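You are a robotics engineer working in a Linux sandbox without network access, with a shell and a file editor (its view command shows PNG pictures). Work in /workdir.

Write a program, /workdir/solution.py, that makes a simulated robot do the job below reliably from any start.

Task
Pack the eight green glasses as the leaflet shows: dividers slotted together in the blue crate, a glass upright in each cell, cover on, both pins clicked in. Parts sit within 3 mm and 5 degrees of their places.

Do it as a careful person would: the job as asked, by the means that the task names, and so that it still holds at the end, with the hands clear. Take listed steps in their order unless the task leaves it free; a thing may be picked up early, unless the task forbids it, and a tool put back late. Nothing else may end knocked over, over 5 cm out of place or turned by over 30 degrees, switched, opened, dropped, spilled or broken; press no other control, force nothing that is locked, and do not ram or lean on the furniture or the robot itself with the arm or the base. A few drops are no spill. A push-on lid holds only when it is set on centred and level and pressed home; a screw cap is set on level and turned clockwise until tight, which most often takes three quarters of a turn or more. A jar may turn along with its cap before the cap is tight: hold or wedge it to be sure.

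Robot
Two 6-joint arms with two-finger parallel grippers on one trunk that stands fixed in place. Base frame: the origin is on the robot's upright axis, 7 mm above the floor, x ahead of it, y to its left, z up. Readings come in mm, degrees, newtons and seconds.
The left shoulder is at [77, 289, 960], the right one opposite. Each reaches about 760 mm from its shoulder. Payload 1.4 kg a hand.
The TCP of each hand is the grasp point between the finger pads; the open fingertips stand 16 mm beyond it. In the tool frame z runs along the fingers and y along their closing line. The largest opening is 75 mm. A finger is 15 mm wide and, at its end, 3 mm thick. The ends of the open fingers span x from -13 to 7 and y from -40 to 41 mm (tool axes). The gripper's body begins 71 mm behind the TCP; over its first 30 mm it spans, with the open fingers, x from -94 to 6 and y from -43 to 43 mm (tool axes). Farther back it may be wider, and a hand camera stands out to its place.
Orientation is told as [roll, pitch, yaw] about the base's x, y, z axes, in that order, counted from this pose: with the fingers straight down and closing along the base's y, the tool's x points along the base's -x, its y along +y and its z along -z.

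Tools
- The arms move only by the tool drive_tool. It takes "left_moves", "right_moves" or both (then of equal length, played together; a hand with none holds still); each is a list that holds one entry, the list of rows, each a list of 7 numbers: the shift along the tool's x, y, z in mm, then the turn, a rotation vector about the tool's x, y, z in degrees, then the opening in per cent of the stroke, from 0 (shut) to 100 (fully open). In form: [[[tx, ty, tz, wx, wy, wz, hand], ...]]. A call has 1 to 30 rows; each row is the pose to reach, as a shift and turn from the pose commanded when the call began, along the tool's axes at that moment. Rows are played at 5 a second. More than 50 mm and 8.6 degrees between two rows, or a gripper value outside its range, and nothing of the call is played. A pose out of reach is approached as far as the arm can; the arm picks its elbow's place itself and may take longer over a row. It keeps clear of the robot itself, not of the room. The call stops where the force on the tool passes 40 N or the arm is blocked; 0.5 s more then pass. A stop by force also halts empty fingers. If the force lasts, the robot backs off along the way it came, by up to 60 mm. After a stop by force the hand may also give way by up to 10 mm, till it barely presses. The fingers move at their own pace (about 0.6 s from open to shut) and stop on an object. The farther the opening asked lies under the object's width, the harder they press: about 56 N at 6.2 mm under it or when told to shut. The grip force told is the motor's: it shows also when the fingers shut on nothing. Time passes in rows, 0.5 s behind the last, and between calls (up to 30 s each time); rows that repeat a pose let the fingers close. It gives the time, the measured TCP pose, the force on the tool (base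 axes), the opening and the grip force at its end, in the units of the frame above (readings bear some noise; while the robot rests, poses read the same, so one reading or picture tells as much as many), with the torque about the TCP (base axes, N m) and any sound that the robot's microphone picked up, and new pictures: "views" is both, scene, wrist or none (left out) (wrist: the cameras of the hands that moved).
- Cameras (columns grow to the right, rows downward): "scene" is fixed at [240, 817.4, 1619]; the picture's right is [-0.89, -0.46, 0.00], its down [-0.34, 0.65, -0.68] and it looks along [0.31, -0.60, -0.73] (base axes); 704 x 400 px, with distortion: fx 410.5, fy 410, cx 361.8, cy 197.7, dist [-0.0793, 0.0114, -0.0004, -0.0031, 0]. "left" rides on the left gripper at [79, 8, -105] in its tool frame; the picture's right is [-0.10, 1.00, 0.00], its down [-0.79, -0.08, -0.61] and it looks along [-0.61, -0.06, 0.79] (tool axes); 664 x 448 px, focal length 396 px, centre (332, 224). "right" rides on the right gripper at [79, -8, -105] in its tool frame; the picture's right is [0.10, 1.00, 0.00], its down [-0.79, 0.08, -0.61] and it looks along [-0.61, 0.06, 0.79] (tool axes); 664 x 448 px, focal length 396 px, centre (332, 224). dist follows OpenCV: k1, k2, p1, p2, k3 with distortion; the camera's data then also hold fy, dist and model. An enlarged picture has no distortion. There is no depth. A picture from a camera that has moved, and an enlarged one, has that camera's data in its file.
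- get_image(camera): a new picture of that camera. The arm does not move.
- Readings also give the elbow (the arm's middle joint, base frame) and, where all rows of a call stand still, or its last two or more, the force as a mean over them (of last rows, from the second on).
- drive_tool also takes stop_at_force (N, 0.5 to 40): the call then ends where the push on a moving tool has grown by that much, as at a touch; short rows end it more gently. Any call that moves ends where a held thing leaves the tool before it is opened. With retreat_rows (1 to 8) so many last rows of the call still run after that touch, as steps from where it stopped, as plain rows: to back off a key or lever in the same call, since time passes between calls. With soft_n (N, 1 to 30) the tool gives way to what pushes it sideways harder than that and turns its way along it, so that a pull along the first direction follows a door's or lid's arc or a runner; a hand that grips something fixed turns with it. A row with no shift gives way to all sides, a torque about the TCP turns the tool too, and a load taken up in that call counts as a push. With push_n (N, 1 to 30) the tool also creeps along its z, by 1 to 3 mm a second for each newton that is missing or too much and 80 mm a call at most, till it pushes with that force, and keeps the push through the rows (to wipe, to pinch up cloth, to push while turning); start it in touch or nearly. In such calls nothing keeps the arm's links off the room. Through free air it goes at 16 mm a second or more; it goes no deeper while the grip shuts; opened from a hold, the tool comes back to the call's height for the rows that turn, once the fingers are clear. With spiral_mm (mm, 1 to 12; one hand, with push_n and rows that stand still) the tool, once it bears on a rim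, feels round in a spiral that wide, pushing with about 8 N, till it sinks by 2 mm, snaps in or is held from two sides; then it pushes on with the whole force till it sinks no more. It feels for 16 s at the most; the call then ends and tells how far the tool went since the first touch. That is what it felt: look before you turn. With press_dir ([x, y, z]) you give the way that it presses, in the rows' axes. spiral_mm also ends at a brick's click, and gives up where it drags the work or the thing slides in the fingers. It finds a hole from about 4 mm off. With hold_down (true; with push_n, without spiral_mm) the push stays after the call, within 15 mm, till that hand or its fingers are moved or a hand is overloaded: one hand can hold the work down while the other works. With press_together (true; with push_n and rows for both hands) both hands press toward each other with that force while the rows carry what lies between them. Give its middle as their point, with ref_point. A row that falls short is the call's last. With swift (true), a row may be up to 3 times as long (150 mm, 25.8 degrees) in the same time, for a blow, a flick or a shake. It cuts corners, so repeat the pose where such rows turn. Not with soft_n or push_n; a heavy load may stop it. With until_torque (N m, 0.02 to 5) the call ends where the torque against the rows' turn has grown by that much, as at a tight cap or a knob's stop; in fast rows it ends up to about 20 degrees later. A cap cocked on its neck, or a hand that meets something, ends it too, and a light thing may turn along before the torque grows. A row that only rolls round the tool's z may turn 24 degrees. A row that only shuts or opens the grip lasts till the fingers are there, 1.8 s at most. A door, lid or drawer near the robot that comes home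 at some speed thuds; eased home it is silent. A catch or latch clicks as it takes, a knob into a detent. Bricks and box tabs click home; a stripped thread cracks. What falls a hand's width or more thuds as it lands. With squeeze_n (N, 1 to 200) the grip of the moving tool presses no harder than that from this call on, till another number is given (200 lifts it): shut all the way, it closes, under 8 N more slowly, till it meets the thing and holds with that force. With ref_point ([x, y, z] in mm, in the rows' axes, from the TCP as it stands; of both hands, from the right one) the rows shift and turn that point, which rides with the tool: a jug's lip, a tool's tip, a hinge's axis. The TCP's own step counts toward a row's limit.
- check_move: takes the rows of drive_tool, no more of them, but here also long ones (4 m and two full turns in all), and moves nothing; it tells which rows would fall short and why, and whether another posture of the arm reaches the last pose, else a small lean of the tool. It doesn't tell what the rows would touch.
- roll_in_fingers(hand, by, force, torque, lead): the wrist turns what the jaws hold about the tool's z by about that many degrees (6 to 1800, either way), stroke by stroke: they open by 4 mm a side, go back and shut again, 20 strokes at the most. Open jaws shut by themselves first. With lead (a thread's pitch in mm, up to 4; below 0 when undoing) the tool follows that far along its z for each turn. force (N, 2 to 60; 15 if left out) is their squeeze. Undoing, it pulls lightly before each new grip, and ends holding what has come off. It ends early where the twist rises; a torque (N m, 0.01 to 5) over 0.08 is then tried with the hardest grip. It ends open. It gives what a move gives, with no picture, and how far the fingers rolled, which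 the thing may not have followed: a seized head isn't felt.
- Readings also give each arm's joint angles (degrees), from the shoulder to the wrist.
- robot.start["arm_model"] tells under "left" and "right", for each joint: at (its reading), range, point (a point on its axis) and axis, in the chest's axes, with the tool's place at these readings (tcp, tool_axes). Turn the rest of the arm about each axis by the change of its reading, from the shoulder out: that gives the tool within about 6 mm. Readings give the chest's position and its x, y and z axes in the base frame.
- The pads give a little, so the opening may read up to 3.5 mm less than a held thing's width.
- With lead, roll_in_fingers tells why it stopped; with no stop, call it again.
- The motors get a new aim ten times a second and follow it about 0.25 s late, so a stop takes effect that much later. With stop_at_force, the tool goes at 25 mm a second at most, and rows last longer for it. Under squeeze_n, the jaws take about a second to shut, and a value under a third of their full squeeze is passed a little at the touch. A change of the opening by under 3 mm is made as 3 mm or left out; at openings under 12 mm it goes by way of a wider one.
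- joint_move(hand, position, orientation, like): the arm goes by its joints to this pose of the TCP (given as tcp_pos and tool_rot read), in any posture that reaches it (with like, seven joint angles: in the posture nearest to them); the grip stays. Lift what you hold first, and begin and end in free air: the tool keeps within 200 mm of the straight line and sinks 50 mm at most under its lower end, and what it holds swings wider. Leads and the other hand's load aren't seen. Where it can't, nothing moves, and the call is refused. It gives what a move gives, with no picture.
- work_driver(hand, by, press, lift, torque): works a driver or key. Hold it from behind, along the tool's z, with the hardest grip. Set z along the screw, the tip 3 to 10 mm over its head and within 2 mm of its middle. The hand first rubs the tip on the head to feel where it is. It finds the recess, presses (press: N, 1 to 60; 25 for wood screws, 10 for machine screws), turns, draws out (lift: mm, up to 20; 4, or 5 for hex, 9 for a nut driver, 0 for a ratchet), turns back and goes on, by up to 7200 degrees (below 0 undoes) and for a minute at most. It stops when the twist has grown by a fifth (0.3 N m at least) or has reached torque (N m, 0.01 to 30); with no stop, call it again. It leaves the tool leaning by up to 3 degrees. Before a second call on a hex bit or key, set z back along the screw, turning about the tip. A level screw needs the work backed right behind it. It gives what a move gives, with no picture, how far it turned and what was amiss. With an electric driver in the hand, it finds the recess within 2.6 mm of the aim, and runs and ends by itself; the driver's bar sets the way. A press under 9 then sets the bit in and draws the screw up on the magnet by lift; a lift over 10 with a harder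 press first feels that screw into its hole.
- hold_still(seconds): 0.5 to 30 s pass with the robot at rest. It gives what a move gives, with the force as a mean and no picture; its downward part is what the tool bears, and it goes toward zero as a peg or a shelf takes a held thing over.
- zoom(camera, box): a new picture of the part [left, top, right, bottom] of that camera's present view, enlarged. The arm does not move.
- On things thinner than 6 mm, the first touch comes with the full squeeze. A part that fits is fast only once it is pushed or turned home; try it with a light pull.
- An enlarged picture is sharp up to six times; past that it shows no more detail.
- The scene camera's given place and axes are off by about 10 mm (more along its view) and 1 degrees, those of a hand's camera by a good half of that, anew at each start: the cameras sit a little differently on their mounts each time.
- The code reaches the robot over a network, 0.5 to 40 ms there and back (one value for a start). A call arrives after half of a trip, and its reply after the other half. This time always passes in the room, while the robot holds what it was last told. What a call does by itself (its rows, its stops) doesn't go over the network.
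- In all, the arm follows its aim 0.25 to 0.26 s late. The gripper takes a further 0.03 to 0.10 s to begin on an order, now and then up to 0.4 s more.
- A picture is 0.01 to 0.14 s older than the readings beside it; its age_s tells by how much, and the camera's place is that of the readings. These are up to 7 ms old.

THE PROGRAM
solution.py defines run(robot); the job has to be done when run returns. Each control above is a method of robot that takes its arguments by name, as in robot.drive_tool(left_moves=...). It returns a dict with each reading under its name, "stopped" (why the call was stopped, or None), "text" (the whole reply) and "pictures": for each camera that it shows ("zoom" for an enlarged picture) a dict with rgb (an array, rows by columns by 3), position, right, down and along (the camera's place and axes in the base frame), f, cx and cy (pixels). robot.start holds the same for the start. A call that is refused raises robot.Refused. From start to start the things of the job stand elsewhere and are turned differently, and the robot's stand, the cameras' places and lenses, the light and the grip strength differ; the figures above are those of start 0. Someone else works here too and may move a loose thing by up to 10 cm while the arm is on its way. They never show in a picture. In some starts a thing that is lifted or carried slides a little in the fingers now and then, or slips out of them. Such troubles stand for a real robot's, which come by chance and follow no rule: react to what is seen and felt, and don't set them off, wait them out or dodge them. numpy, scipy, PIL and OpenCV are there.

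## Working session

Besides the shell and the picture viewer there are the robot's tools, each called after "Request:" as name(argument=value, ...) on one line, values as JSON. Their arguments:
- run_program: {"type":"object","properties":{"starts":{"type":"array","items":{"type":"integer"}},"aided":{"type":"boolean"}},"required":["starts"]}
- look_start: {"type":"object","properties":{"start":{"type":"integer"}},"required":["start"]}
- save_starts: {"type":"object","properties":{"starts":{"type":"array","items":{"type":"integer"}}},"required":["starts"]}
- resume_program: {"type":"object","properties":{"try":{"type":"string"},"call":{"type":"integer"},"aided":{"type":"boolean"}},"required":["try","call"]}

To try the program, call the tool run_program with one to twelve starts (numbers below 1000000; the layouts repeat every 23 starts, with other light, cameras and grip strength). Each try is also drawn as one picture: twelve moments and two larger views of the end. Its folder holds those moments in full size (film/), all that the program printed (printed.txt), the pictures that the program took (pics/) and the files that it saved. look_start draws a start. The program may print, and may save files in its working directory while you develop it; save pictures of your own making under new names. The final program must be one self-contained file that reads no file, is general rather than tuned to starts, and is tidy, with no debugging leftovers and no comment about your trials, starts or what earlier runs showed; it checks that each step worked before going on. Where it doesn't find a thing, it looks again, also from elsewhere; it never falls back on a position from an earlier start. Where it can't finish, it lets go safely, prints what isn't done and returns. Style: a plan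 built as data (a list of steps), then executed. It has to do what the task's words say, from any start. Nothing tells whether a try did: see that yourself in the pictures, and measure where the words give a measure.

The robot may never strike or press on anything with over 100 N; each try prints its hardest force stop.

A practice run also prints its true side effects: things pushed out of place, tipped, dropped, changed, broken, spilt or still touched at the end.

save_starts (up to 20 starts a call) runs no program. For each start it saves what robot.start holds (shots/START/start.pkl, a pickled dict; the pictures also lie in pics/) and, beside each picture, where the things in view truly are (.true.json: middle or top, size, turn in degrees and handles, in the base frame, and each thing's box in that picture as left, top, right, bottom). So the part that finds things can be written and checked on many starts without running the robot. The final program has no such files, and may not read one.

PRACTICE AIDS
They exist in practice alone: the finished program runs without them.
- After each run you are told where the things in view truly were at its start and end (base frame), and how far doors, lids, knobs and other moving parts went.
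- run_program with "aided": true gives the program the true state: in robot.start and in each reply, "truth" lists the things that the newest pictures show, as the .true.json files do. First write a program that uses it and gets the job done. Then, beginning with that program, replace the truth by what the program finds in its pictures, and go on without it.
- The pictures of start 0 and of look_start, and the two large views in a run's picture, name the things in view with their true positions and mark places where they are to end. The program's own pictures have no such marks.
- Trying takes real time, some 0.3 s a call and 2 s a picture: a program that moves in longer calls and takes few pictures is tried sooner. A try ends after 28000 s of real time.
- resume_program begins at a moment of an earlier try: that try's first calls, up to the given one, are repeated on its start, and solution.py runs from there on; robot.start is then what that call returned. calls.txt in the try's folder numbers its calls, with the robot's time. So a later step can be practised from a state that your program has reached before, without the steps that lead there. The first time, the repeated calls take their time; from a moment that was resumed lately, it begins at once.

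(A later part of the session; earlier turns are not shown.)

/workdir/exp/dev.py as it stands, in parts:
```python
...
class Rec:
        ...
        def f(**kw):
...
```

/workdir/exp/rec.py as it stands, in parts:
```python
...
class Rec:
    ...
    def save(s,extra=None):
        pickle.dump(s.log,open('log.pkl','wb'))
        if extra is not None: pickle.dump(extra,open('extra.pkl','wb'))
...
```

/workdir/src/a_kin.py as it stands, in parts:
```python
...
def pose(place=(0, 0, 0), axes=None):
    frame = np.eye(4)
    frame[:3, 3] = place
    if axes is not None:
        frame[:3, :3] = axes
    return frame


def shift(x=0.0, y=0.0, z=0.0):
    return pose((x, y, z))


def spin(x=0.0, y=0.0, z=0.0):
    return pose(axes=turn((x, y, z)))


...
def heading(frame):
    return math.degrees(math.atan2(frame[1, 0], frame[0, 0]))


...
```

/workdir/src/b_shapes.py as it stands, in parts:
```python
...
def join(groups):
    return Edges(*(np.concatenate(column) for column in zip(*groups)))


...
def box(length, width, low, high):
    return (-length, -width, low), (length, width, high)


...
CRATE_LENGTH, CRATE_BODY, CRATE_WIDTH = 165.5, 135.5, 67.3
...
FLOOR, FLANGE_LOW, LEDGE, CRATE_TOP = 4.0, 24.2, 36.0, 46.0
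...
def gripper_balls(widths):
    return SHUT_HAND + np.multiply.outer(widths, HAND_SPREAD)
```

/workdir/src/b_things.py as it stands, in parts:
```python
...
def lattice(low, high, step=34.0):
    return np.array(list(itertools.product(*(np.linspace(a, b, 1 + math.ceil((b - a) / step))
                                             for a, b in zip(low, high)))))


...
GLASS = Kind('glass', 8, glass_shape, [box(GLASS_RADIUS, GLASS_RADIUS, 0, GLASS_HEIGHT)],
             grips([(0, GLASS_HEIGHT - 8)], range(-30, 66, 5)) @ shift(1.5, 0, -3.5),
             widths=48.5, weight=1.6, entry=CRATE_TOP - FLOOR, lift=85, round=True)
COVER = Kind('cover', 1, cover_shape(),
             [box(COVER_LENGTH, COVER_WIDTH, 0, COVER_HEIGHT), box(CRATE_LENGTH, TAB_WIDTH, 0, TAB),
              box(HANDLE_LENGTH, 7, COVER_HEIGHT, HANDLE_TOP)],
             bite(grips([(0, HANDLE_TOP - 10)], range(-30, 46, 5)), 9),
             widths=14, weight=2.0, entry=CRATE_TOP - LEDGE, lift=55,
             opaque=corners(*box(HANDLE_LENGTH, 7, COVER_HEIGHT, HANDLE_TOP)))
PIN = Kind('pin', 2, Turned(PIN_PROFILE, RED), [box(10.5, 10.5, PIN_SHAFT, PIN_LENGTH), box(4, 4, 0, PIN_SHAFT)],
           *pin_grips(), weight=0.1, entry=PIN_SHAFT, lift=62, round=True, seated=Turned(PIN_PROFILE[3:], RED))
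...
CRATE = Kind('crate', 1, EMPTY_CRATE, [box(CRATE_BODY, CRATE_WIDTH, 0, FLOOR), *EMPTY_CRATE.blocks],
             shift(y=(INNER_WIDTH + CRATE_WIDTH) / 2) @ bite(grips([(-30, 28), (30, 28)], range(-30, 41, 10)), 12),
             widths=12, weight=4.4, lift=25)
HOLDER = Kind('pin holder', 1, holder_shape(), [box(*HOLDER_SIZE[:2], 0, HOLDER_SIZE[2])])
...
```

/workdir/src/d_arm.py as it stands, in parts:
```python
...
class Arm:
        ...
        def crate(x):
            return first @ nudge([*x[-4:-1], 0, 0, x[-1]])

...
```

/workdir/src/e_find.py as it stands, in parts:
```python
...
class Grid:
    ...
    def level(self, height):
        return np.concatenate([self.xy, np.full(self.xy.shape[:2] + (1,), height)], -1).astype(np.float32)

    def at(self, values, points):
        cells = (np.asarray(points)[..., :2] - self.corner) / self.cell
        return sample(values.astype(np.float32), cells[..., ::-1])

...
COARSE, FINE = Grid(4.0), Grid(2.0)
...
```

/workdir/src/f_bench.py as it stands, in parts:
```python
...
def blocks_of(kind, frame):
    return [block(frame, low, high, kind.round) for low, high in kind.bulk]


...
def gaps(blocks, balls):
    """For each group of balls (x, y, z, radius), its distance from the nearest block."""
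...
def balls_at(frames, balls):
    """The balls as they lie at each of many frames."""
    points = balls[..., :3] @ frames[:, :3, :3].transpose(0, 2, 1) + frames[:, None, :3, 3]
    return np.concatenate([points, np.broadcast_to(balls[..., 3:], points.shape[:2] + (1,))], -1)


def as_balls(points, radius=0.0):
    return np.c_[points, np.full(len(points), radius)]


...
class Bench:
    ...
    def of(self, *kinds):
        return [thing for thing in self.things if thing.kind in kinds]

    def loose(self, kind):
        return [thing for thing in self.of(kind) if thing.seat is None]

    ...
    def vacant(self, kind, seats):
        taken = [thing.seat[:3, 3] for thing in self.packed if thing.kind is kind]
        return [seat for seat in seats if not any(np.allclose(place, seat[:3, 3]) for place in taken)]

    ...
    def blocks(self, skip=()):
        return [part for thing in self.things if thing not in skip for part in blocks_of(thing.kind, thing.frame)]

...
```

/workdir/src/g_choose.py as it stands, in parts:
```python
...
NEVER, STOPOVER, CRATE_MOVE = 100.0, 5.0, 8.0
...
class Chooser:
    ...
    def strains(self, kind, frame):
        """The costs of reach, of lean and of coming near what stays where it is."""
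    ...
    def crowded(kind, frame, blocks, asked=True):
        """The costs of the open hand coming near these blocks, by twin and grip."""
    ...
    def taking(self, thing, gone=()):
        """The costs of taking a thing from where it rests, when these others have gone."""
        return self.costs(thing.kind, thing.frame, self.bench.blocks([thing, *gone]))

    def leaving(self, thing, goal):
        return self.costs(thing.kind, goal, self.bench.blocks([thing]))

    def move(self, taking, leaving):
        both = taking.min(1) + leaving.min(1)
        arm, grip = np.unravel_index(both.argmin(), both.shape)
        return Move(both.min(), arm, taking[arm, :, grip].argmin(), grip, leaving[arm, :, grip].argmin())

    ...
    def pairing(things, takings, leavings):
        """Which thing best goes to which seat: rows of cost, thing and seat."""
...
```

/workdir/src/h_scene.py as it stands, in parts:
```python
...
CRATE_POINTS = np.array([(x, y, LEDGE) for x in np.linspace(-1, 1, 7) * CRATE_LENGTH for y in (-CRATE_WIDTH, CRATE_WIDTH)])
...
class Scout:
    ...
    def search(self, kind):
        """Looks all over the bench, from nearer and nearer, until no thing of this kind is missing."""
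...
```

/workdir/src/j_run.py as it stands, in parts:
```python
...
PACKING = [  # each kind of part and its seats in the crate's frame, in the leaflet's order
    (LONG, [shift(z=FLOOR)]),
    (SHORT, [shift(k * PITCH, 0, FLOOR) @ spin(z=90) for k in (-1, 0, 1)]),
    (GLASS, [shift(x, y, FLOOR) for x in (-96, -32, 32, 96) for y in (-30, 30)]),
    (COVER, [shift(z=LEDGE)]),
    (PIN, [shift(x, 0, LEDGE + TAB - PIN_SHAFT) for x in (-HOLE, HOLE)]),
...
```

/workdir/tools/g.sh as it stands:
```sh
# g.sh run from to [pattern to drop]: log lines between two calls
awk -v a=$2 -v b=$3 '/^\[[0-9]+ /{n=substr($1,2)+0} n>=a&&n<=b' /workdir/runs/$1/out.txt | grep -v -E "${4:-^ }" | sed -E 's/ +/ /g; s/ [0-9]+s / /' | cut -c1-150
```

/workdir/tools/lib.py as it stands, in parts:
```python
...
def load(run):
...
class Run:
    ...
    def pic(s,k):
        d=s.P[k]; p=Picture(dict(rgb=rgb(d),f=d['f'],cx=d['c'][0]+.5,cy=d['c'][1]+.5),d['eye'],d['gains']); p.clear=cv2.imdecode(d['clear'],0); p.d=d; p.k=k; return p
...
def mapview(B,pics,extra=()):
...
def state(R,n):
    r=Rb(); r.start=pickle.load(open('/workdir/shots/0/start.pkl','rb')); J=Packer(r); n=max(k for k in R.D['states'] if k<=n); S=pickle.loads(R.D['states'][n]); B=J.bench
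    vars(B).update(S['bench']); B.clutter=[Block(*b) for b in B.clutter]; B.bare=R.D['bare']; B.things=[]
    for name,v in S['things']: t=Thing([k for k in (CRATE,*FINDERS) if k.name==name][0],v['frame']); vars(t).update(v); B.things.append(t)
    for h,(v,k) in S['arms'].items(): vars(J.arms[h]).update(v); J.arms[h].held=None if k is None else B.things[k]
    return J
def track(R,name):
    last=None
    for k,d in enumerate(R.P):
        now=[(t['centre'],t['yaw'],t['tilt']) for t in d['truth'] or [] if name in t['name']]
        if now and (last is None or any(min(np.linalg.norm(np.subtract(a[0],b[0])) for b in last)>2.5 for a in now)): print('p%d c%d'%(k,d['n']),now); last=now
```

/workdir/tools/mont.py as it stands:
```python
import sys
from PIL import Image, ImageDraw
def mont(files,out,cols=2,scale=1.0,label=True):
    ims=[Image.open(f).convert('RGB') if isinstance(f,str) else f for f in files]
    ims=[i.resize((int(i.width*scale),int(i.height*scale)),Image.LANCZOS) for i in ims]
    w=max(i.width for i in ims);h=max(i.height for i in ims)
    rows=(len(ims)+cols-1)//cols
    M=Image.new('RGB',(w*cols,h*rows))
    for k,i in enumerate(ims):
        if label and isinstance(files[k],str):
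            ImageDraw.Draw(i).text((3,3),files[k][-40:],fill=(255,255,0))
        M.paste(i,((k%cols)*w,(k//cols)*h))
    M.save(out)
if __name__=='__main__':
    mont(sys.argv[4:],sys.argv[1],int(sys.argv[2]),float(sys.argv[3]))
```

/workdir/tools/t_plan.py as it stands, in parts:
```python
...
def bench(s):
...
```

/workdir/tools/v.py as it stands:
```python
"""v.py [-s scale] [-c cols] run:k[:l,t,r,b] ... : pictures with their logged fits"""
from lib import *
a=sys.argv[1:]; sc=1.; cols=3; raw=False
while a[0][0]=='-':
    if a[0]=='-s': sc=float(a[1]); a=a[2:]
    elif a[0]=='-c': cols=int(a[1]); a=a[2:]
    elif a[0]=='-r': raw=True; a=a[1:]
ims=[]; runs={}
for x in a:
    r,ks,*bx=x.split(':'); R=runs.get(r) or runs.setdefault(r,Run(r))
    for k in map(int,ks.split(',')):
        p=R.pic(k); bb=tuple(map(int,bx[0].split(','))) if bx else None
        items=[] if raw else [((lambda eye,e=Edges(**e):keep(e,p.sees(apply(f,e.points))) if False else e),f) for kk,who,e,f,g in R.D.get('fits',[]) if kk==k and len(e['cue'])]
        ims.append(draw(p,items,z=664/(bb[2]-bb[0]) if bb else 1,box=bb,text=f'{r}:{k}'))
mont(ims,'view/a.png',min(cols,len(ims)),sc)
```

```bash
cd /workdir && bash tools/g.sh 020_start16 555 620 'xxxx' | head -70
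```

```text
[558 p145] fit see_held 0.77 41 [-1. -0. -0.1 -0.7 -0.7 0.4]
[558 p145] see_held -> width 19.5 true-est [-2.5 -3.4 1.8] yaw -2.9 tilt 0/3.3
[558 p145] take -> width 19.5 lag [ 0.1 -0.4 -0.5 0.3 0.2 0. ]
[560 p146] fit see_held 0.93 51 [-1.5 0.2 -0.1 -0.4 1.1 0. ]
[560 p146] see_held -> width 19.5 true-est [2.7 1.5 2.5] yaw -3.4 tilt 4/2.1
[560 p146] fit see_crate 0.85 197 [-2.4 -2.1 -1.2 -0.3 0.4 0. ]
[564 p147] fit see_held 1.00 56 [-1.5 0.2 -0.4 -0.6 1.1 0.2]
[564 p147] see_held -> width 19.5 true-est [ 1.2 -0.1 -0.1] yaw -2.9 tilt 1/0.2
[564 p147] fit see_crate 0.68 157 [ 0.4 -0.2 0.8 0. -0.1 0.1]
[570 p147] offer -> False (0, 0, 0) 8.4
[573 p148] fit see_held 1.00 57 [-1.4 0.1 -0.1 -2. -0.6 1. ]
[573 p148] see_held -> width 19.5 true-est [ 0.5 -0. 0.2] yaw -2.8 tilt 2/2.4
[573 p148] fit see_crate 0.67 154 [ 1.6 1.4 -0.5 -0. -0.1 -0.3]
[581 p148] offer -> False (0, 0, 0) 8.9
[584 p149] fit see_held 1.00 59 [-1.5 0.1 -0. -2.2 -1.2 1.1]
[584 p149] see_held -> width 19.5 true-est [4.7 0.5 0.9] yaw -3.4 tilt 0/0.8
[584 p149] fit see_crate 0.57 130 [-0.3 -1.8 0.4 0.2 -0.1 0.4]
[589 p149] offer -> False (2.5, 0, 0) 8.7
[592 p150] fit see_held 1.00 57 [-1.8 0.1 -0.1 -2. -1. 1. ]
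[592 p150] see_held -> width 19.5 true-est [ 2.2 -1.5 1.2] yaw -3.2 tilt 1/0.3
[592 p150] fit see_crate 0.64 138 [ 0.2 1.4 0.4 -0.1 0.1 -0.1]
[595 p150] offer -> False (-2.5, 0, 0) 13.6
[598 p151] fit see_held 1.00 57 [-1.8 0.1 -0. -2.1 -0.9 1. ]
[598 p151] see_held -> width 19.5 true-est [2.2 0.6 1.5] yaw -2.8 tilt 1/0.3
[598 p151] fit see_crate 0.97 142 [-0.2 -0.3 -0.9 -0.3 -0.1 -0. ]
[602 p152] fit see_held 1.00 57 [-1.7 0.1 -0.2 -2. -0.9 1. ]
[602 p152] see_held -> width 19.5 true-est [ 1.6 -0.7 0.3] yaw -2.9 tilt 1/0.2
[602 p152] fit see_crate 0.65 148 [0.3 0.7 0.5 0. 0. 0. ]
[608 p152] offer -> False (0, 2, 0) 14.1
[611 p153] fit see_held 1.00 57 [-1.7 0.1 -0.2 -2. -0.9 1. ]
[611 p153] see_held -> width 19.5 true-est [2.5 1.1 1.5] yaw -3.2 tilt 1/0.1
[611 p153] fit see_crate 0.68 157 [ 0. -1. 0. 0.1 0. 0.1]
[618 p153] offer -> False (0, -2, 0) 14.0
```

```bash
cd /workdir && for d in runs/018_* runs/019_* runs/020_*; do echo $d $(awk '/TAKE .* pin/{p=1} p&&/offer ->|insert ->/' $d/out.txt | sed -E 's/\[[0-9]+ [0-9]+s p[0-9]+\] //; s/offer -> //; s/\([^)]*\) //; s/ +/ /g' | tr '\n' ';' | cut -c1-330); done; cat > tools/q.py <<'E'
from lib import *
R=Run('runs/020_start7')
track(R,'dessert')
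J=state(R,90)
for t in J.bench.of(GLASS): print(t.middle)
E
python3 tools/q.py | cut -c1-260 | (head -8; tail -8)
```

```text
runs/018_start9
runs/019_start0
runs/019_start10 False 16.5;False 13.7;False 47.4;False 20.3;False 21.0;False 21.0;False 50.0;False 48.6;False 26.8;False 22.3;False 20.9;False 21.5;False 20.8;False 19.3;False 16.8;False 14.9;
runs/019_start12 False 13.6;True 8.0;insert -> TRUE [array([ 0.7, -0.9, 0. , 0. ])];True 6.8;insert -> TRUE [array([0.3, 1. , 2. , 1. ])];
runs/019_start14 False 12.9;False 13.2;False 13.2;False 13.1;False 10.5;True 9.1;True 7.0;True 6.9;False 15.6;True 10.1;
runs/019_start2
runs/019_start3
runs/019_start4
runs/019_start5
runs/020_start1 True 6.0;insert -> TRUE [array([-0.8, 0.6, 7. , 1. ])];
runs/020_start11
runs/020_start13
runs/020_start16 False 8.4;False 8.9;False 8.7;False 13.6;False 14.1;False 14.0;False 13.5;False 8.5;False 14.2;False 14.2;False 8.3;False 13.8;False 8.0;False 13.7;False 14.0;False 13.8;
runs/020_start6
runs/020_start7
runs/020_start8 True 5.2;insert -> TRUE [array([ 0.7, 1.3, 10. , 2. ])];True 7.9;insert -> TRUE [array([-1.3, -0.1, 11. , 3. ])];
runs/020_start9 True 6.2;insert -> TRUE [array([ 1.2, 1.6, 10. , 1. ])];True 6.1;insert -> TRUE [array([ 0.5, -0.2, 10. , 2. ])];
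p0 c6 [([569.0, -84.0, 764.0], 140.0, 0), ([595.0, -243.0, 772.0], -78.0, 0), ([650.0, -317.0, 772.0], 155.0, 0), ([451.0, -81.0, 764.0], 82.0, 0), ([524.0, -229.0, 772.0], 13.0, 0), ([508.0, -336.0, 772.0], 175.0, 0), ([422.0, -197.0, 772.0], -78.0, 0), ([439
p75 c238 [([569.0, -84.0, 764.0], 140.0, 0), ([595.0, -243.0, 772.0], -78.0, 0), ([650.0, -317.0, 772.0], 155.0, 0), ([452.0, -82.0, 764.0], 82.0, 0), ([524.0, -229.0, 772.0], 13.0, 0), ([508.0, -336.0, 772.0], 175.0, 0), ([422.0, -197.0, 772.0], -78.0, 0), ([
p76 c240 [([569.0, -84.0, 764.0], 140.0, 0), ([595.0, -243.0, 772.0], -78.0, 0), ([650.0, -317.0, 772.0], 155.0, 0), ([452.0, -82.0, 764.0], 82.0, 0), ([524.0, -229.0, 772.0], 13.0, 0), ([508.0, -336.0, 772.0], 175.0, 0), ([422.0, -197.0, 772.0], -78.0, 0), ([
p77 c244 [([569.0, -84.0, 764.0], 140.0, 0), ([595.0, -243.0, 772.0], -78.0, 0), ([650.0, -317.0, 772.0], 155.0, 0), ([452.0, -82.0, 764.0], 82.0, 0), ([524.0, -229.0, 772.0], 13.0, 0), ([508.0, -336.0, 772.0], 175.0, 0), ([422.0, -197.0, 772.0], -78.0, 0), ([
p78 c255 [([569.0, -84.0, 764.0], 140.0, 0), ([595.0, -243.0, 772.0], -78.0, 0), ([650.0, -317.0, 772.0], 155.0, 0), ([452.0, -82.0, 764.0], 82.0, 0), ([524.0, -229.0, 772.0], 13.0, 0), ([508.0, -336.0, 772.0], 175.0, 0), ([422.0, -197.0, 772.0], -78.0, 0), ([
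p82 c268 [([569.0, -84.0, 764.0], 140.0, 0), ([595.0, -243.0, 772.0], -78.0, 0), ([650.0, -317.0, 772.0], 155.0, 0), ([452.0, -82.0, 764.0], 82.0, 0), ([524.0, -229.0, 772.0], 13.0, 0), ([508.0, -336.0, 772.0], 175.0, 0), ([424.0, -196.0, 858.0], -78.0, 1), ([
p83 c270 [([569.0, -84.0, 764.0], 140.0, 0), ([595.0, -243.0, 772.0], -78.0, 0), ([650.0, -317.0, 772.0], 155.0, 0), ([452.0, -82.0, 764.0], 82.0, 0), ([524.0, -229.0, 772.0], 13.0, 0), ([508.0, -336.0, 772.0], 175.0, 0), ([361.0, 0.0, 880.0], -37.0, 10), ([39
p84 c274 [([569.0, -84.0, 764.0], 140.0, 0), ([595.0, -243.0, 772.0], -78.0, 0), ([650.0, -317.0, 772.0], 155.0, 0), ([452.0, -82.0, 764.0], 82.0, 0), ([524.0, -229.0, 772.0], 13.0, 0), ([508.0, -336.0, 772.0], 175.0, 0), ([363.0, 29.0, 843.0], -37.0, 10), ([3
[ 595.93 -242.83  766.29]
[ 439.24 -273.74  768.54]
[ 650.34 -313.64  769.1 ]
[449.25 -77.22 764.38]
[ 509.76 -334.25  767.35]
[ 419.65 -197.14  767.38]
[ 526.02 -225.92  766.54]
[567.51 -81.31 764.45]
```

```bash
cd /workdir && cat > tools/q.py <<'E'
from lib import *
R=Run('runs/020_start1')
J=state(R,640); B=J.bench; C=J.chooser
pin=B.loose(PIN)[0]; print(pin.frame, B.table, B.crate.frame[:3,3], heading(B.crate.frame))
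for t in B.of(HOLDER): print(t.frame[:3,3],heading(t.frame))
print([ (t['name'],t['centre'],t['yaw'],t['tilt']) for t in R.P[153]['truth'] if 'pin' in t['name']])
seat=B.vacant(PIN,PACKING[-1][1])[0]
goal=B.crate.frame@seat
st=C.strains(PIN,pin.frame); tk=C.taking(pin); lv=C.leaving(pin,goal)
print(st.min(1)); print(tk.min(1)); print(lv.min(1)); print(C.strains(PIN,goal).min(1)); print(goal[:3,3])
E
python3 tools/q.py; python3 tools/v.py -r -s 0.8 1:153
```

```text
[[  -0.02    0.82    0.57  263.37]
 [  -0.03   -0.57    0.82 -391.68]
 [   1.     -0.      0.04  740.03]
 [   0.      0.      0.      1.  ]] 732.5482910631019 [471.43 -68.16 732.42] 9.31023171145036
[ 371.31 -510.7   741.81] -7.040013101138268
[('red locking pin', [318.0, -87.0, 777.0], -115.0, 0), ('red locking pin', [276.0, -366.0, 742.0], 137.0, 87)]
[[100.   100.   100.   100.   100.   100.   100.   100.   100.   100.   100.   100.   100.   100.   100.   100.   100.   100.   100.8  100.8  101.5  101.5  101.5  101.5  101.5  101.5  101.5  101.5
  101.5  101.5  101.5  101.5  102.   102.   102.   102.   102.   102.   102.   102.  ]
 [100.   100.   100.     1.92   1.15   0.9    0.71   1.73 100.   100.   100.     1.75   0.36   0.35   0.74   1.     0.6    1.63 100.8  100.8    1.87   1.87   2.26   2.34   2.17 101.5    1.84   1.83
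    2.22   2.78   2.1    2.4    2.4    2.4    2.77   2.73   3.89 102.     2.24 102.  ]]
[[100.   100.   100.   100.   100.   100.   100.   100.   100.   100.   100.   100.   100.   100.   100.   100.   100.   100.   100.8  100.8  101.5  101.5  101.5  101.5  101.5  101.5  101.5  101.5
  101.5  101.5  101.5  101.5  102.   102.   102.   102.   102.   102.   102.   102.  ]
 [100.   100.   100.     1.92   1.15   0.9    0.71   1.73 100.   100.   100.     1.75   0.36   0.35   0.74   1.     0.6    1.63 100.8  100.8    1.87   1.87   2.26   2.34   2.17 101.5    1.84   1.83
    2.22   2.78   2.1    2.4    2.4    2.4    2.77   2.73   3.89 102.     2.24 102.  ]]
[[100.  100.  100.  100.  100.  100.  100.  100.  100.  100.  100.  100.  100.  100.  100.  100.  100.  100.  100.8 100.8 101.5 101.5 101.5 101.5 101.5 101.5 101.5 101.5 101.5 101.5 101.5 101.5
  102.  102.  102.  102.  102.  102.  102.  102. ]
 [100.  100.  100.  100.  100.  100.  100.  100.  100.  100.  100.  100.  100.  100.  100.  100.  100.  100.  100.8 100.8 101.5 101.5 101.5 101.5 101.5 101.5 101.5 101.5 101.5 101.5 101.5 101.5
  102.  102.  102.  102.  102.  102.  102.  102. ]]
[[100.   100.   100.     1.48   1.58   1.82   5.13 100.   100.   100.   100.   100.   100.   100.   100.   100.   100.   100.   100.8  100.8  101.5  101.5  101.5  101.5  101.5  101.5  101.5  101.5
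  101.5  101.5  101.5  101.5  102.   102.   102.   102.   102.   102.   102.   102.  ]
 [100.   100.     1.08   1.33   1.52   1.8    5.79 100.     2.48   2.99   3.79 100.   100.   100.   100.   100.   100.   100.   100.8  100.8  101.5  101.5  101.5  101.5  101.5  101.5  101.5  101.5
  101.5  101.5  101.5  101.5  102.   102.   102.   102.   102.   102.   102.   102.  ]]
[621.9  -43.64 756.12]
```

View /workdir/view/a.png

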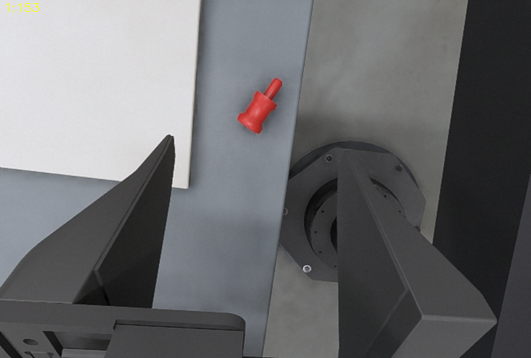

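```bash
cd /workdir && grep "crate_move ->\|locate_crate ->" runs/020_start1/out.txt | sed -E 's/np\.[a-z0-9]+//g; s/ +/ /g' | cut -c1-220 | tail -8; cat > tools/q.py <<'E'
from lib import *
R=Run('runs/020_start1')
J=state(R,640); B=J.bench; C=J.chooser
pin=B.loose(PIN)[0]
seat=B.vacant(PIN,PACKING[-1][1])[0]
goal=B.crate.frame@seat
st=C.strains(PIN,goal)
for a,t,g in np.argwhere(st<NEVER):
    hands=balls_at((goal@PIN.holds[t,g])[None],gripper_balls(28))
    gp=[gaps(blocks_of(th.kind,th.frame),hands)[0] for th in B.things if th is not pin]
    k=int(np.argmin(gp)); th=[th for th in B.things if th is not pin][k]
    per=[gaps(blocks_of(th.kind,th.frame),hands[:,[i]])[0] for i in range(hands.shape[1])]
    if min(gp)>-4: print(a,t,g,'%.1f'%st[a,t,g],'%.1f'%min(gp),th.kind.name,gripper_balls(28)[np.argmin(per)])
E
python3 tools/q.py
```

```text
[96 176s p38] locate_crate -> [481.6 -94.7 732.5] -179.85932181972157
[105 189s p40] crate_move -> (Move(cost=(0.4161789028199949), arm=(1), twin=(1), grip=(4), goal_twin=(0)), array([ 12.3, -23.7, -0.9, -0. , -0.1, 5.8]))
[107 196s p41] locate_crate -> [481.1 -93.8 732.6] -179.78579036235044
[117 210s p43] crate_move -> (Move(cost=(0.41520571203639217), arm=(1), twin=(1), grip=(4), goal_twin=(0)), array([ 13.5, -24.6, 0.1, 0.1, -0.1, 5.8]))
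[119 218s p44] locate_crate -> [481.8 -94.5 732.6] -179.77855481622254
[143 248s p49] locate_crate -> [471.4 -67.8 732.7] 9.227131020922345
[143 248s p49] crate_move -> None
[612 841s p149] locate_crate -> [472. -67.5 732.5] 9.381844450934738
```

```bash
cd /workdir && cat > tools/q.py <<'E'
from lib import *
R=Run('runs/020_start1')
J=state(R,640); B=J.bench; C=J.chooser
pin=B.loose(PIN)[0]
seat=B.vacant(PIN,PACKING[-1][1])[0]
goal=B.crate.frame@seat
print([(t.kind.name,t.seat[:3,3]) for t in B.packed if t.kind is PIN], seat[:3,3], B.crate.frame[:3,3])
st=C.strains(PIN,goal)
out=[]
for a,t,g in np.argwhere(st<NEVER):
    hands=balls_at((goal@PIN.holds[t,g])[None],gripper_balls(28))
    others=[th for th in B.things if th is not pin]
    gp=[gaps(blocks_of(th.kind,th.frame),hands)[0] for th in others]
    k=int(np.argmin(gp)); th=others[k]
    per=[gaps(blocks_of(th.kind,th.frame),hands[:,[i]])[0] for i in range(hands.shape[1])]
    out.append((min(gp),a,t,g,'%.1f'%st[a,t,g],th.kind.name,gripper_balls(28)[np.argmin(per)]))
for o in sorted(out,key=lambda o:-o[0])[:8]: print(*o)
J=state(R,143); B=J.bench; C=J.chooser
inside=blocks_of(CRATE,np.eye(4))+blocks_of(COVER,shift(z=LEDGE))
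for seat in PACKING[-1][1]:
    c=C.strains(PIN,B.crate.frame@seat)+C.crowded(PIN,seat,inside); print((B.crate.frame@seat)[:3,3],c.min(),np.unravel_index(c.argmin(),c.shape))
E
python3 tools/q.py
```

```text
[('pin', array([-152.4,    0. ,   24. ]))] [152.4   0.   24. ] [471.43 -68.16 732.42]
-8.89183053463941 0 28 5 2.6 cover [  8.13 -22.14 -22.     0.  ]
-8.969014257569157 1 3 2 1.1 cover [  7.16  19.77 -12.     0.  ]
-9.392142775376001 1 6 3 1.8 cover [  7.16  19.77 -12.     0.  ]
-9.392142775376016 0 30 3 1.8 cover [  7.16 -19.77 -12.     0.  ]
-9.749279410445538 1 5 2 1.4 cover [  7.16  19.77 -12.     0.  ]
-9.78583375730642 1 4 2 1.2 cover [  7.16  19.77 -12.     0.  ]
-10.432795165462906 1 5 3 1.6 cover [  7.16  19.77 -12.     0.  ]
-10.432795165462963 0 31 3 1.5 cover [  7.16 -19.77 -12.     0.  ]
[321.   -92.26 756.7 ] 1.6946693107902226 (np.int64(0), np.int64(19), np.int64(18))
[621.86 -43.39 756.76] 100.59449664565845 (np.int64(0), np.int64(16), np.int64(12))
```

```bash
cd /workdir && cat tools/t_plan.py tools/plan.sh; cat > tools/q.py <<'E'
from lib import *
R=Run('runs/020_start1')
J=state(R,143); B=J.bench; C=J.chooser
pics=[R.pic(k) for k in range(22,34)]
mapview(B,pics).save('view/a.png')
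bench=B; crate=B.crate
spots = COARSE.level(bench.table)[::4, ::4][bench.bare[::4, ::4] > CRATE_WIDTH + 5]
frames = np.array([pose(spot) for spot in spots if np.linalg.norm(spot - crate.frame[:3, 3]) < 260])
frames = (frames.reshape(-1, 1, 4, 4) @ [spin(z=yaw) for yaw in range(0, 180, 6)]).reshape(-1, 4, 4)
foot = balls_at(frames, as_balls(lattice(*box(CRATE_BODY, CRATE_WIDTH, 0, 0), 20)))
margin = np.minimum(COARSE.at(bench.bare, foot).min(1) - 7, gaps(bench.blocks([crate]) + bench.clutter, balls_at(frames, as_balls(CRATE_POINTS))) - 12)
print(len(frames),(margin>0).sum())
print([(*f[:2,3].round(),round(heading(f))) for f in frames[margin>0]][:40].__repr__().replace('np.float64',''))
E
python3 tools/q.py
```

```text
from lib import *
def tr(s): 
    out=json.load(open(f'shots/{s}/pics/000_scene.true.json'))['things']
    for c in ('left','right'):
        for t in json.load(open(f'shots/{s}/pics/000_{c}.true.json'))['things']:
            if all(t['centre']!=o['centre'] for o in out): out.append(t)
    return out
class Rb: pass
def bench(s):
    T=tr(s); B=Bench(); f=lambda n:[t for t in T if n in t['name']]; F=lambda t:pose((*t['centre'][:2],t['foot_top_z'][0]),turn((0,0,t['yaw'])))
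    C=F(f('blue glass')[0]); L=F(f('long')[0]); B.table=C[2,3]
    B.things=[Thing(CRATE,C),Thing(LONG,L),Thing(COVER,L@shift(0,-96))]+[Thing(SHORT,L@shift(*o)) for o in ((75,42),(-75,42),(0,84))]
    B.things+=[Thing(GLASS,pose(np.subtract(t['centre'],[0,0,33]))) for t in f('dessert')]
    B.things+=[Thing(PIN,pose((*t['centre'][:2],t['centre'][2]))@spin(z=t['yaw'])@spin(y=t['tilt'])@shift(z=-21)) for t in f('pin')]
    X=apply(inverse(L),COARSE.level(0)); x,y=X[...,0],X[...,1]
    G=apply(inverse(L),[t.middle for t in B.of(GLASS) if t.frame[2,3]>B.table+6]); gy=G[:,1].max()+35
    bare=(x>-215)&(x<230)&(y<200)&(y>-950)&~((abs(x)<184)&(y>-180))&~((x>-150)&(x<130)&(y<gy)&(y>gy-250))&~((x>185)&(abs(y+400)<120))
    B.bare=ndimage.distance_transform_edt(bare)*4; B.clutter=[B.backdrop(),block(L,(200,-520,0),(400,-280,110))]
    r=Rb(); r.start=pickle.load(open(f'shots/{s}/start.pkl','rb')); return B,Chooser(B,[Arm(r,h) for h in HANDS])
if __name__=='__main__':
  for s in map(int,sys.argv[1:]) if sys.argv[1:] else range(20):
    B,CH=bench(s); t=time.time(); out='%d'%s
    for _ in range(3):
        m=CH.crate_move(PACKING)
        if not m: break
        d=difference(B.crate.frame,facing(m[1],B.crate.frame)); out+=' CRATE %s %.0fmm %.0fdeg c%.1f'%('LR'[m[0].arm],np.linalg.norm(d[:3]),d[5],m[0].cost); B.set_crate(m[1])
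    out+=' (%.1fs)'%(time.time()-t)
    for kind,seats in PACKING:
        seats=list(seats); out+=' |'
        for it in range(14):
            if not seats: break
            loose=B.loose(kind)
            c,i,j=min(CH.pairing(loose,[CH.strains(kind,t.frame) for t in loose],[CH.strains(kind,B.crate.frame@s_) for s_ in seats]))
            th=loose[i]; goal=B.crate.frame@seats[j]
            try: mv,fr=CH.route(th,goal)
            except Trouble: out+=' FAIL(%.0f,%.0f)'%(CH.taking(th).min(),CH.leaving(th,goal).min()); mv=None; fr=goal
            if mv and (kind is PIN or mv.cost>3.5): out+=' %s%.0f/%.0f:%.0f'%('LR'[mv.arm],180-tilt(th.frame@kind.holds[mv.twin,mv.grip]),180-tilt(fr@kind.holds[mv.goal_twin,mv.grip]),mv.cost)+('' if fr is goal else '>')
            if kind is GLASS and th.frame[2,3]>B.table+7: B.vacated.append(th.frame[:3,3])
            th.frame=fr
            if fr is goal: th.seat=seats.pop(j)
    print(out,'%.1fs'%(time.time()-t))
(python3 tools/t_plan.py 0 1 2 3 4 5 6 7 8 9 > /tmp/a.txt & python3 tools/t_plan.py 10 11 12 13 14 15 16 17 18 19 > /tmp/b.txt; wait); cat /tmp/a.txt /tmp/b.txt
4290 145
[((356.0), (-132.0), 84), ((372.0), (-132.0), 84), ((420.0), (-148.0), 48), ((420.0), (-148.0), 54), ((436.0), (-164.0), 0), ((436.0), (-164.0), 6), ((436.0), (-164.0), 12), ((436.0), (-164.0), 18), ((436.0), (-164.0), 24), ((436.0), (-164.0), 30), ((436.0), (-148.0), 0), ((436.0), (-148.0), 6), ((436.0), (-148.0), 12), ((436.0), (-148.0), 18), ((436.0), (-148.0), 24), ((436.0), (-148.0), 30), ((436.0), (-148.0), 36), ((436.0), (-148.0), 42), ((436.0), (-148.0), 174), ((436.0), (-132.0), 0), ((436.0), (-132.0), 6), ((436.0), (-132.0), 12), ((436.0), (-132.0), 24), ((436.0), (-132.0), 30), ((436.0), (-132.0), 36), ((436.0), (-132.0), 42), ((436.0), (-132.0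), 168), ((436.0), (-132.0), 174), ((436.0), (-116.0), 0), ((436.0), (-116.0), 6), ((436.0), (-116.0), 30), ((436.0), (-116.0), 162), ((436.0), (-116.0), 168), ((436.0), (-116.0), 174), ((436.0), (-100.0), 0), ((436.0), (-100.0), 162), ((436.0), (-100.0), 168), ((436.0), (-100.0), 174), ((436.0), (-84.0), 0), ((436.0), (-84.0), 168)]
```

View /workdir/view/a.png

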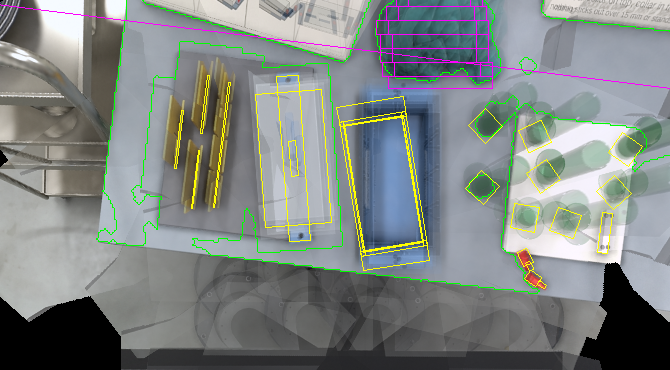

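```bash
cd /workdir && cat > tools/q.py <<'E'
from lib import *
R=Run('runs/020_start1')
J=state(R,143); B=J.bench; C=J.chooser
bench=B; crate=B.crate; self=C
work, inside, gone = [], blocks_of(CRATE, np.eye(4)), [crate]
for kind, seats in PACKING:
    gone += bench.of(kind)
    takings = [self.taking(thing, gone) for thing in bench.loose(kind)]
    work.append((kind, takings, [(seat, self.crowded(kind, seat, inside)) for seat in seats]))
    inside += [part for seat in seats for part in blocks_of(kind, seat)]
for frame in (crate.frame, shift(436,-148,B.table)@spin(z=30), shift(420,-148,B.table)@spin(z=48),shift(372,-132,B.table)@spin(z=84)):
    print('frame',frame[:2,3],C.move(C.taking(crate),C.leaving(crate,frame)).cost)
    for kind,takings,seats in work:
        leavings = [self.strains(kind, frame @ seat) + crowded for seat, crowded in seats]
        print('  ',kind.name,np.array([(cost , takings[thing].min()) for cost, thing, _ in self.pairing(bench.loose(kind), takings, leavings)]).T.round(1).tolist())
E
python3 tools/q.py
```

```text
frame [471.43 -67.8 ] 0.3953002527188334
   long divider [[1.5], [0.4]]
   short divider [[1.4, 1.0, 2.5], [0.3, 0.3, 0.7]]
   glass [[1.0, 0.8, 1.1, 1.0, 1.0, 2.0, 0.8, 1.7], [0.2, 0.2, 0.2, 0.2, 0.3, 0.5, 0.2, 0.4]]
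   cover [[1.8], [0.3]]
   pin [[101.0, 6.9], [0.2, 0.3]]
frame [ 436. -148.] 0.326399791291586
   long divider [[100.4], [0.4]]
   short divider [[1.7, 1.3, 1.5], [0.3, 0.3, 0.7]]
   glass [[0.7, 1.1, 0.8, 0.8, 1.2, 1.4, 0.8, 1.3], [0.2, 0.2, 0.2, 0.2, 0.3, 0.5, 0.2, 0.4]]
   cover [[2.6], [0.3]]
   pin [[101.0, 6.7], [0.2, 0.3]]
frame [ 420. -148.] 0.31760013652686825
   long divider [[100.4], [0.4]]
   short divider [[1.3, 1.3, 1.6], [0.3, 0.3, 0.7]]
   glass [[1.0, 1.0, 0.7, 1.0, 1.0, 1.2, 0.8, 1.2], [0.2, 0.2, 0.2, 0.2, 0.3, 0.5, 0.2, 0.4]]
   cover [[2.7], [0.3]]
   pin [[9.3, 4.4], [0.2, 0.3]]
frame [ 372. -132.] 0.3884464751025221
   long divider [[1.1], [0.4]]
   short divider [[1.0, 100.7, 1.5], [0.3, 0.3, 0.7]]
   glass [[0.8, 0.8, 0.7, 0.8, 0.9, 1.2, 0.9, 1.2], [0.2, 0.2, 0.2, 0.2, 0.3, 0.5, 0.2, 0.4]]
   cover [[1.3], [0.3]]
   pin [[7.9, 4.3], [0.2, 0.3]]
```

```bash
cd /workdir && cat > tools/slides.py <<'E'
import sys,glob,re,numpy as np
for d in sorted(sum((glob.glob(f'/workdir/runs/{a}*') for a in sys.argv[1:]),[])):
    kind=None; first=None; out=[]
    for l in open(d+'/out.txt'):
        m=re.search(r'TAKE (\w+) (\w+)',l)
        if m: kind=m[2]; first=None
        m=re.search(r'p(\d+)\].*fit see_held ([\d.]+) (\d+) \[(.*)\]',l)
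        if m:
            v=np.array(m[4].split(),float)
            if first is not None and (abs(v-first)[:3].max()>2.2 or abs(v-first)[3:].max()>3.5): out.append(f'p{m[1]} {kind} {m[2]} {np.round(v-first).astype(int).tolist()}')
            first=v
    if out: print(d.split('/')[-1],'; '.join(out[:8]))
E
python3 tools/slides.py 016 017 018 019 020; bash tools/g.sh 020_start13 436 445 xxx; python3 - <<'E'
import pickle
for s,n in ((13,442),(11,102)):
    D=pickle.load(open(f'/workdir/runs/020_start{s}/dev.pkl','rb'))
    for i in (n-2,n-1,n): 
        nm,kw,r=D['calls'][i]; h='right' if s==13 else 'left'; print(nm,r.get('time_s'),r.get(h+'_tcp_pos'),r.get(h+'_gripper_width'),[l for l in r['text'].split('\n') if not l.startswith(('left_','right_','time','chest'))])
E
```

```text
016_start0 p123 glass 0.54 [1, 0, 2, 1, 2, -1]
019_start10 p67 glass 0.96 [3, 0, 1, -1, 0, 0]; p74 glass 0.93 [3, 0, 1, 0, 0, 0]; p81 glass 0.85 [3, 0, 2, -1, 0, 0]; p95 glass 0.81 [2, 0, 1, 1, 0, 0]; p102 glass 0.78 [4, 0, 1, 0, 0, 0]; p109 glass 0.81 [2, 0, 1, 0, -1, 0]; p131 pin 1.00 [-2, 0, 1, 0, 0, 0]; p136 pin 0.73 [3, 0, -3, 1, -5, 1]
019_start12 p79 glass 0.89 [3, 0, 1, 0, 0, 0]; p86 glass 0.65 [1, 0, -2, 0, 0, 0]; p100 glass 0.80 [10, 0, -2, 0, -5, 0]; p101 glass 0.72 [-4, 0, 1, 0, 3, 0]; p107 glass 0.69 [4, 1, 0, 0, 1, 0]; p146 pin 0.96 [0, 0, 0, 0, 0, 6]; p153 pin 0.86 [2, 0, 5, 0, -4, -1]
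019_start14 p114 glass 0.74 [2, 0, 2, 0, 0, 0]; p121 glass 0.83 [0, 0, -4, 0, 0, 0]; p128 glass 0.85 [0, 0, -4, -1, 0, 0]; p137 glass 0.75 [4, 0, -1, 0, -3, 0]; p160 pin 0.78 [1, 0, -1, 1, -4, 0]; p164 pin 0.91 [0, 0, 2, -1, 11, 0]; p165 pin 0.97 [-1, 0, 0, 1, -10, 0]; p183 pin 0.93 [-2, -1, 0, -1, -6, 1]
019_start3 p39 long 0.89 [0, 0, 0, 0, 5, 0]; p41 long 0.89 [-2, 0, 1, 0, 0, 0]; p42 long 0.89 [2, 0, -1, 0, 0, 0]; p43 long 0.89 [1, 0, -3, 0, 0, 0]; p44 long 0.91 [-2, 0, 3, 0, -4, 0]; p45 long 0.91 [2, 0, 1, 0, 4, 0]; p48 long 0.98 [1, 0, 1, 0, -5, 0]; p49 long 0.98 [-1, 0, 0, 0, 5, 0]
019_start4 p112 glass 0.69 [3, 0, 0, 0, 1, 0]; p176 glass 0.87 [0, 0, -2, 0, 1, 0]; p177 glass 0.80 [-1, 0, 0, 0, 8, 0]; p179 glass 0.49 [-6, 0, 0, 0, -10, 0]; p180 glass 0.30 [5, 0, 0, 0, 0, 0]; p181 glass 0.64 [-3, 0, 1, 0, -1, 0]; p182 glass 0.55 [3, 0, 8, 0, 2, 0]; p183 glass 0.49 [0, 0, -8, 1, -2, 0]
020_start8 p85 glass 0.73 [5, 0, -3, 1, -4, 0]; p162 pin 1.00 [3, 0, -5, -1, -8, 0]
020_start9 p80 glass 0.68 [1, 0, 16, 0, 0, 0]; p158 pin 1.00 [1, 0, -2, 0, -10, 0]
[436 p118] fit see_thing 0.66 48 [-2. 0.4 -0.6 -0.3 -0. 0. ]
[441 p119] fit see_held 0.67 36 [-2.3 -0. -2.3 0.4 -2.6 -0.3]
[441 p119] see_held -> width 45.5 true-est [-1.6 -6.2 -0.3] yaw -17.3 tilt 3/3.1
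[441 p119] take -> width 45.5 lag [ 0.1 -0.1 -0.8 0. -0.1 -0. ]
[442 p119] TEXT drive_tool stopped in row 5 (right hand): the held thing left the tool; the commanded pose is now the measured one heard: thud | stopp
the right arm was stopped: stopped in row 5 (right hand): the held thing left the tool; the commanded pose is now the measured one
Traceback (most recent call last):
 File "solution.py", line 1979, in run
 if action(packer, *arguments):
 ~~~~~~^^^^^^^^^^^^^^^^^^^^
 File "solution.py", line 1923, in fill
 self.carry(kind, vacant)
 ~~~~~~~~~~^^^^^^^^^^^^^^
 File "solution.py", line 2038, in new
 r=old(self,*a,**k)
 File "solution.py", line 1912, in carry
 self.insert(arm, seats[where] @ kind.twins[move.goal_twin])
 ~~~~~~~~~~~^^^^^^^^^^^^^^^^^^^^^^^^^^^^^^^^^^^^^^^^^^^^^^^^
 File "solution.py", line 2038, in new
 r=old(self,*a,**k)
 File "solution.py", line 1853, in insert
 self.approach(arm, seat)
 ~~~~~~~~~~~~~^^^^^^^^^^^
 File "solution.py", line 1823, in approach
 picture = self.bench.peek(arm, self.over(arm, seat, kind.lift), apply(crate.frame, CRATE_POINTS))
 File "solution.py", line 1305, in peek
 self.travel(arm, tools[merit.argmax()])
 ~~~~~~~~~~~^^^^^^^^^^^^^^^^^^^^^^^^^^^^
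 File "solution.py", line 1261, in travel
 arm.follow([[np.interp(share * rows[-1], rows, joint) for joint in way.T] for share in eased(rows[-1])]
 ~~~~~~~~~~^^^^^^^^^^^^^^^^^^^^^^^^^^^^^^^^^^^^^^^^^^^^^^^^^^^^^^^^^^^^^^^^^^^^^^^^^^^^^^^^^^^^^^^^^^^^^
 File "solution.py", line 853, in follow
 self.play([forward(self.hand, joints) for joints in way], **options)
 ~~~~~~~~~^^^^^^^^^^^^^^^^^^^^^^^^^^^^^^^^^^^^^^^^^^^^^^^^^^^^^^^^^^^
 File "solution.py", line 842, in play
 raise Trouble(f'the {self.hand} arm was stopped: {reply["stopped"]}')
<run_path>.Trouble: the right arm was stopped: stopped in row 5 (right hand): the held thing left the tool; the commanded pose is now the measured one

During handling of the above exception, another exception occurred:

Traceback (most recent call last):
 File "solution.py", line 2079, in run
 try: (globals().get('experiment') or _run)(Rec(robot))
 ~~~~~~~~~~~~~~~~~~~~~~~~~~~~~~~~~~~~~^^^^^^^^^^^^
 File "solution.py", line 1983, in run
 packer.recover()
 ~~~~~~~~~~~~~~^^
 File "solution.py", line 1951, in recover
 raise Trouble('holding')
<run_path>.Trouble: holding
[444 p120] cpu 42
get_image None None None ['taken']
drive_tool 659.0 [546.7, 67.6, 945.8] 0.0 ["right joints allow a turn about the tool's z of: [120.0, -120.0]", 'heard: thud', 'stopped in row 5 (right hand): the held thing left the tool; the commanded pose is now the measured one']
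joint_move 659.7 [545.7, 69.3, 946.3] 0.0 []
get_image None None None ['taken']
drive_tool 189.1 [488.2, 156.5, 887.2] 0.0 ["left joints allow a turn about the tool's z of: [120.0, -120.0]", 'stopped in row 4 (left hand): the held thing left the tool; the commanded pose is now the measured one']
joint_move 189.9 [488.2, 155.9, 887.3] 0.0 []
```

```bash
cd /workdir && python3 - <<'E'
import glob,re
for d in sorted(glob.glob('runs/019_*')+glob.glob('runs/020_*')):
    out=[];k=None
    for l in open(d+'/out.txt'):
        m=re.search(r'TAKE (\w+) (\w+).*lean (\d+)',l)
        if m: k=m[2]; lean=m[3]; h=m[1][0]
        m=re.search(r'take -> width ([\d.]+)',l)
        if m and k in('glass','crate'): out.append(f'{h}{lean}:{m[1]}')
    print(d[5:],*out)
E
python3 tools/v.py -s 0.7 13:118,119
```

```text
019_start0
019_start10 r10:47.0 r15:47.0 r10:47.0 r6:45.4 r15:46.7 r20:46.7 r25:46.1 r25:47.4
019_start12 r15:46.7 r15:47.0 l20:47.4 r20:46.4 r25:45.4 r25:47.0 l35:46.4 r35:47.0
019_start14 l10:47.6 l25:46.1 r25:47.5 r30:47.5 r35:46.9 r40:47.7 r40:47.7 r45:46.3
019_start2
019_start3
019_start4 l4:46.4 l18:47.6 r20:47.3 r20:47.6 l25:46.7 r35:46.7 l30:46.4
019_start5
020_start1 r10:10.9 r0:46.4 r0:47.3 r15:45.4 r10:47.3 r15:46.2 r15:47.1 r25:46.2 r30:47.6
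020_start11 l0:10.9
020_start13 l0:11.4 l10:47.4 r15:47.3 l25:47.4 r25:45.5 l25:46.4 r30:47.9 r35:45.5
020_start16 l0:10.9 r15:47.2 l15:46.2 r15:47.2 r20:46.9 r25:45.5 r30:45.5 r35:45.9 r35:46.2
020_start6
020_start7 l0:11.1 r15:47.4 r15:46.6 r15:46.6 r20:45.9 r25:46.6 r25:47.4 r30:46.6
020_start8 l0:10.8 r15:47.1 l15:46.2 r15:47.4 r20:47.1 l10:46.5 l25:46.2 r26:47.4 r25:46.2
020_start9 r0:10.7 r0:47.4 r0:44.8 r0:46.2 r5:47.0 r0:45.5 r10:45.5 r10:47.4 r5:46.6
```

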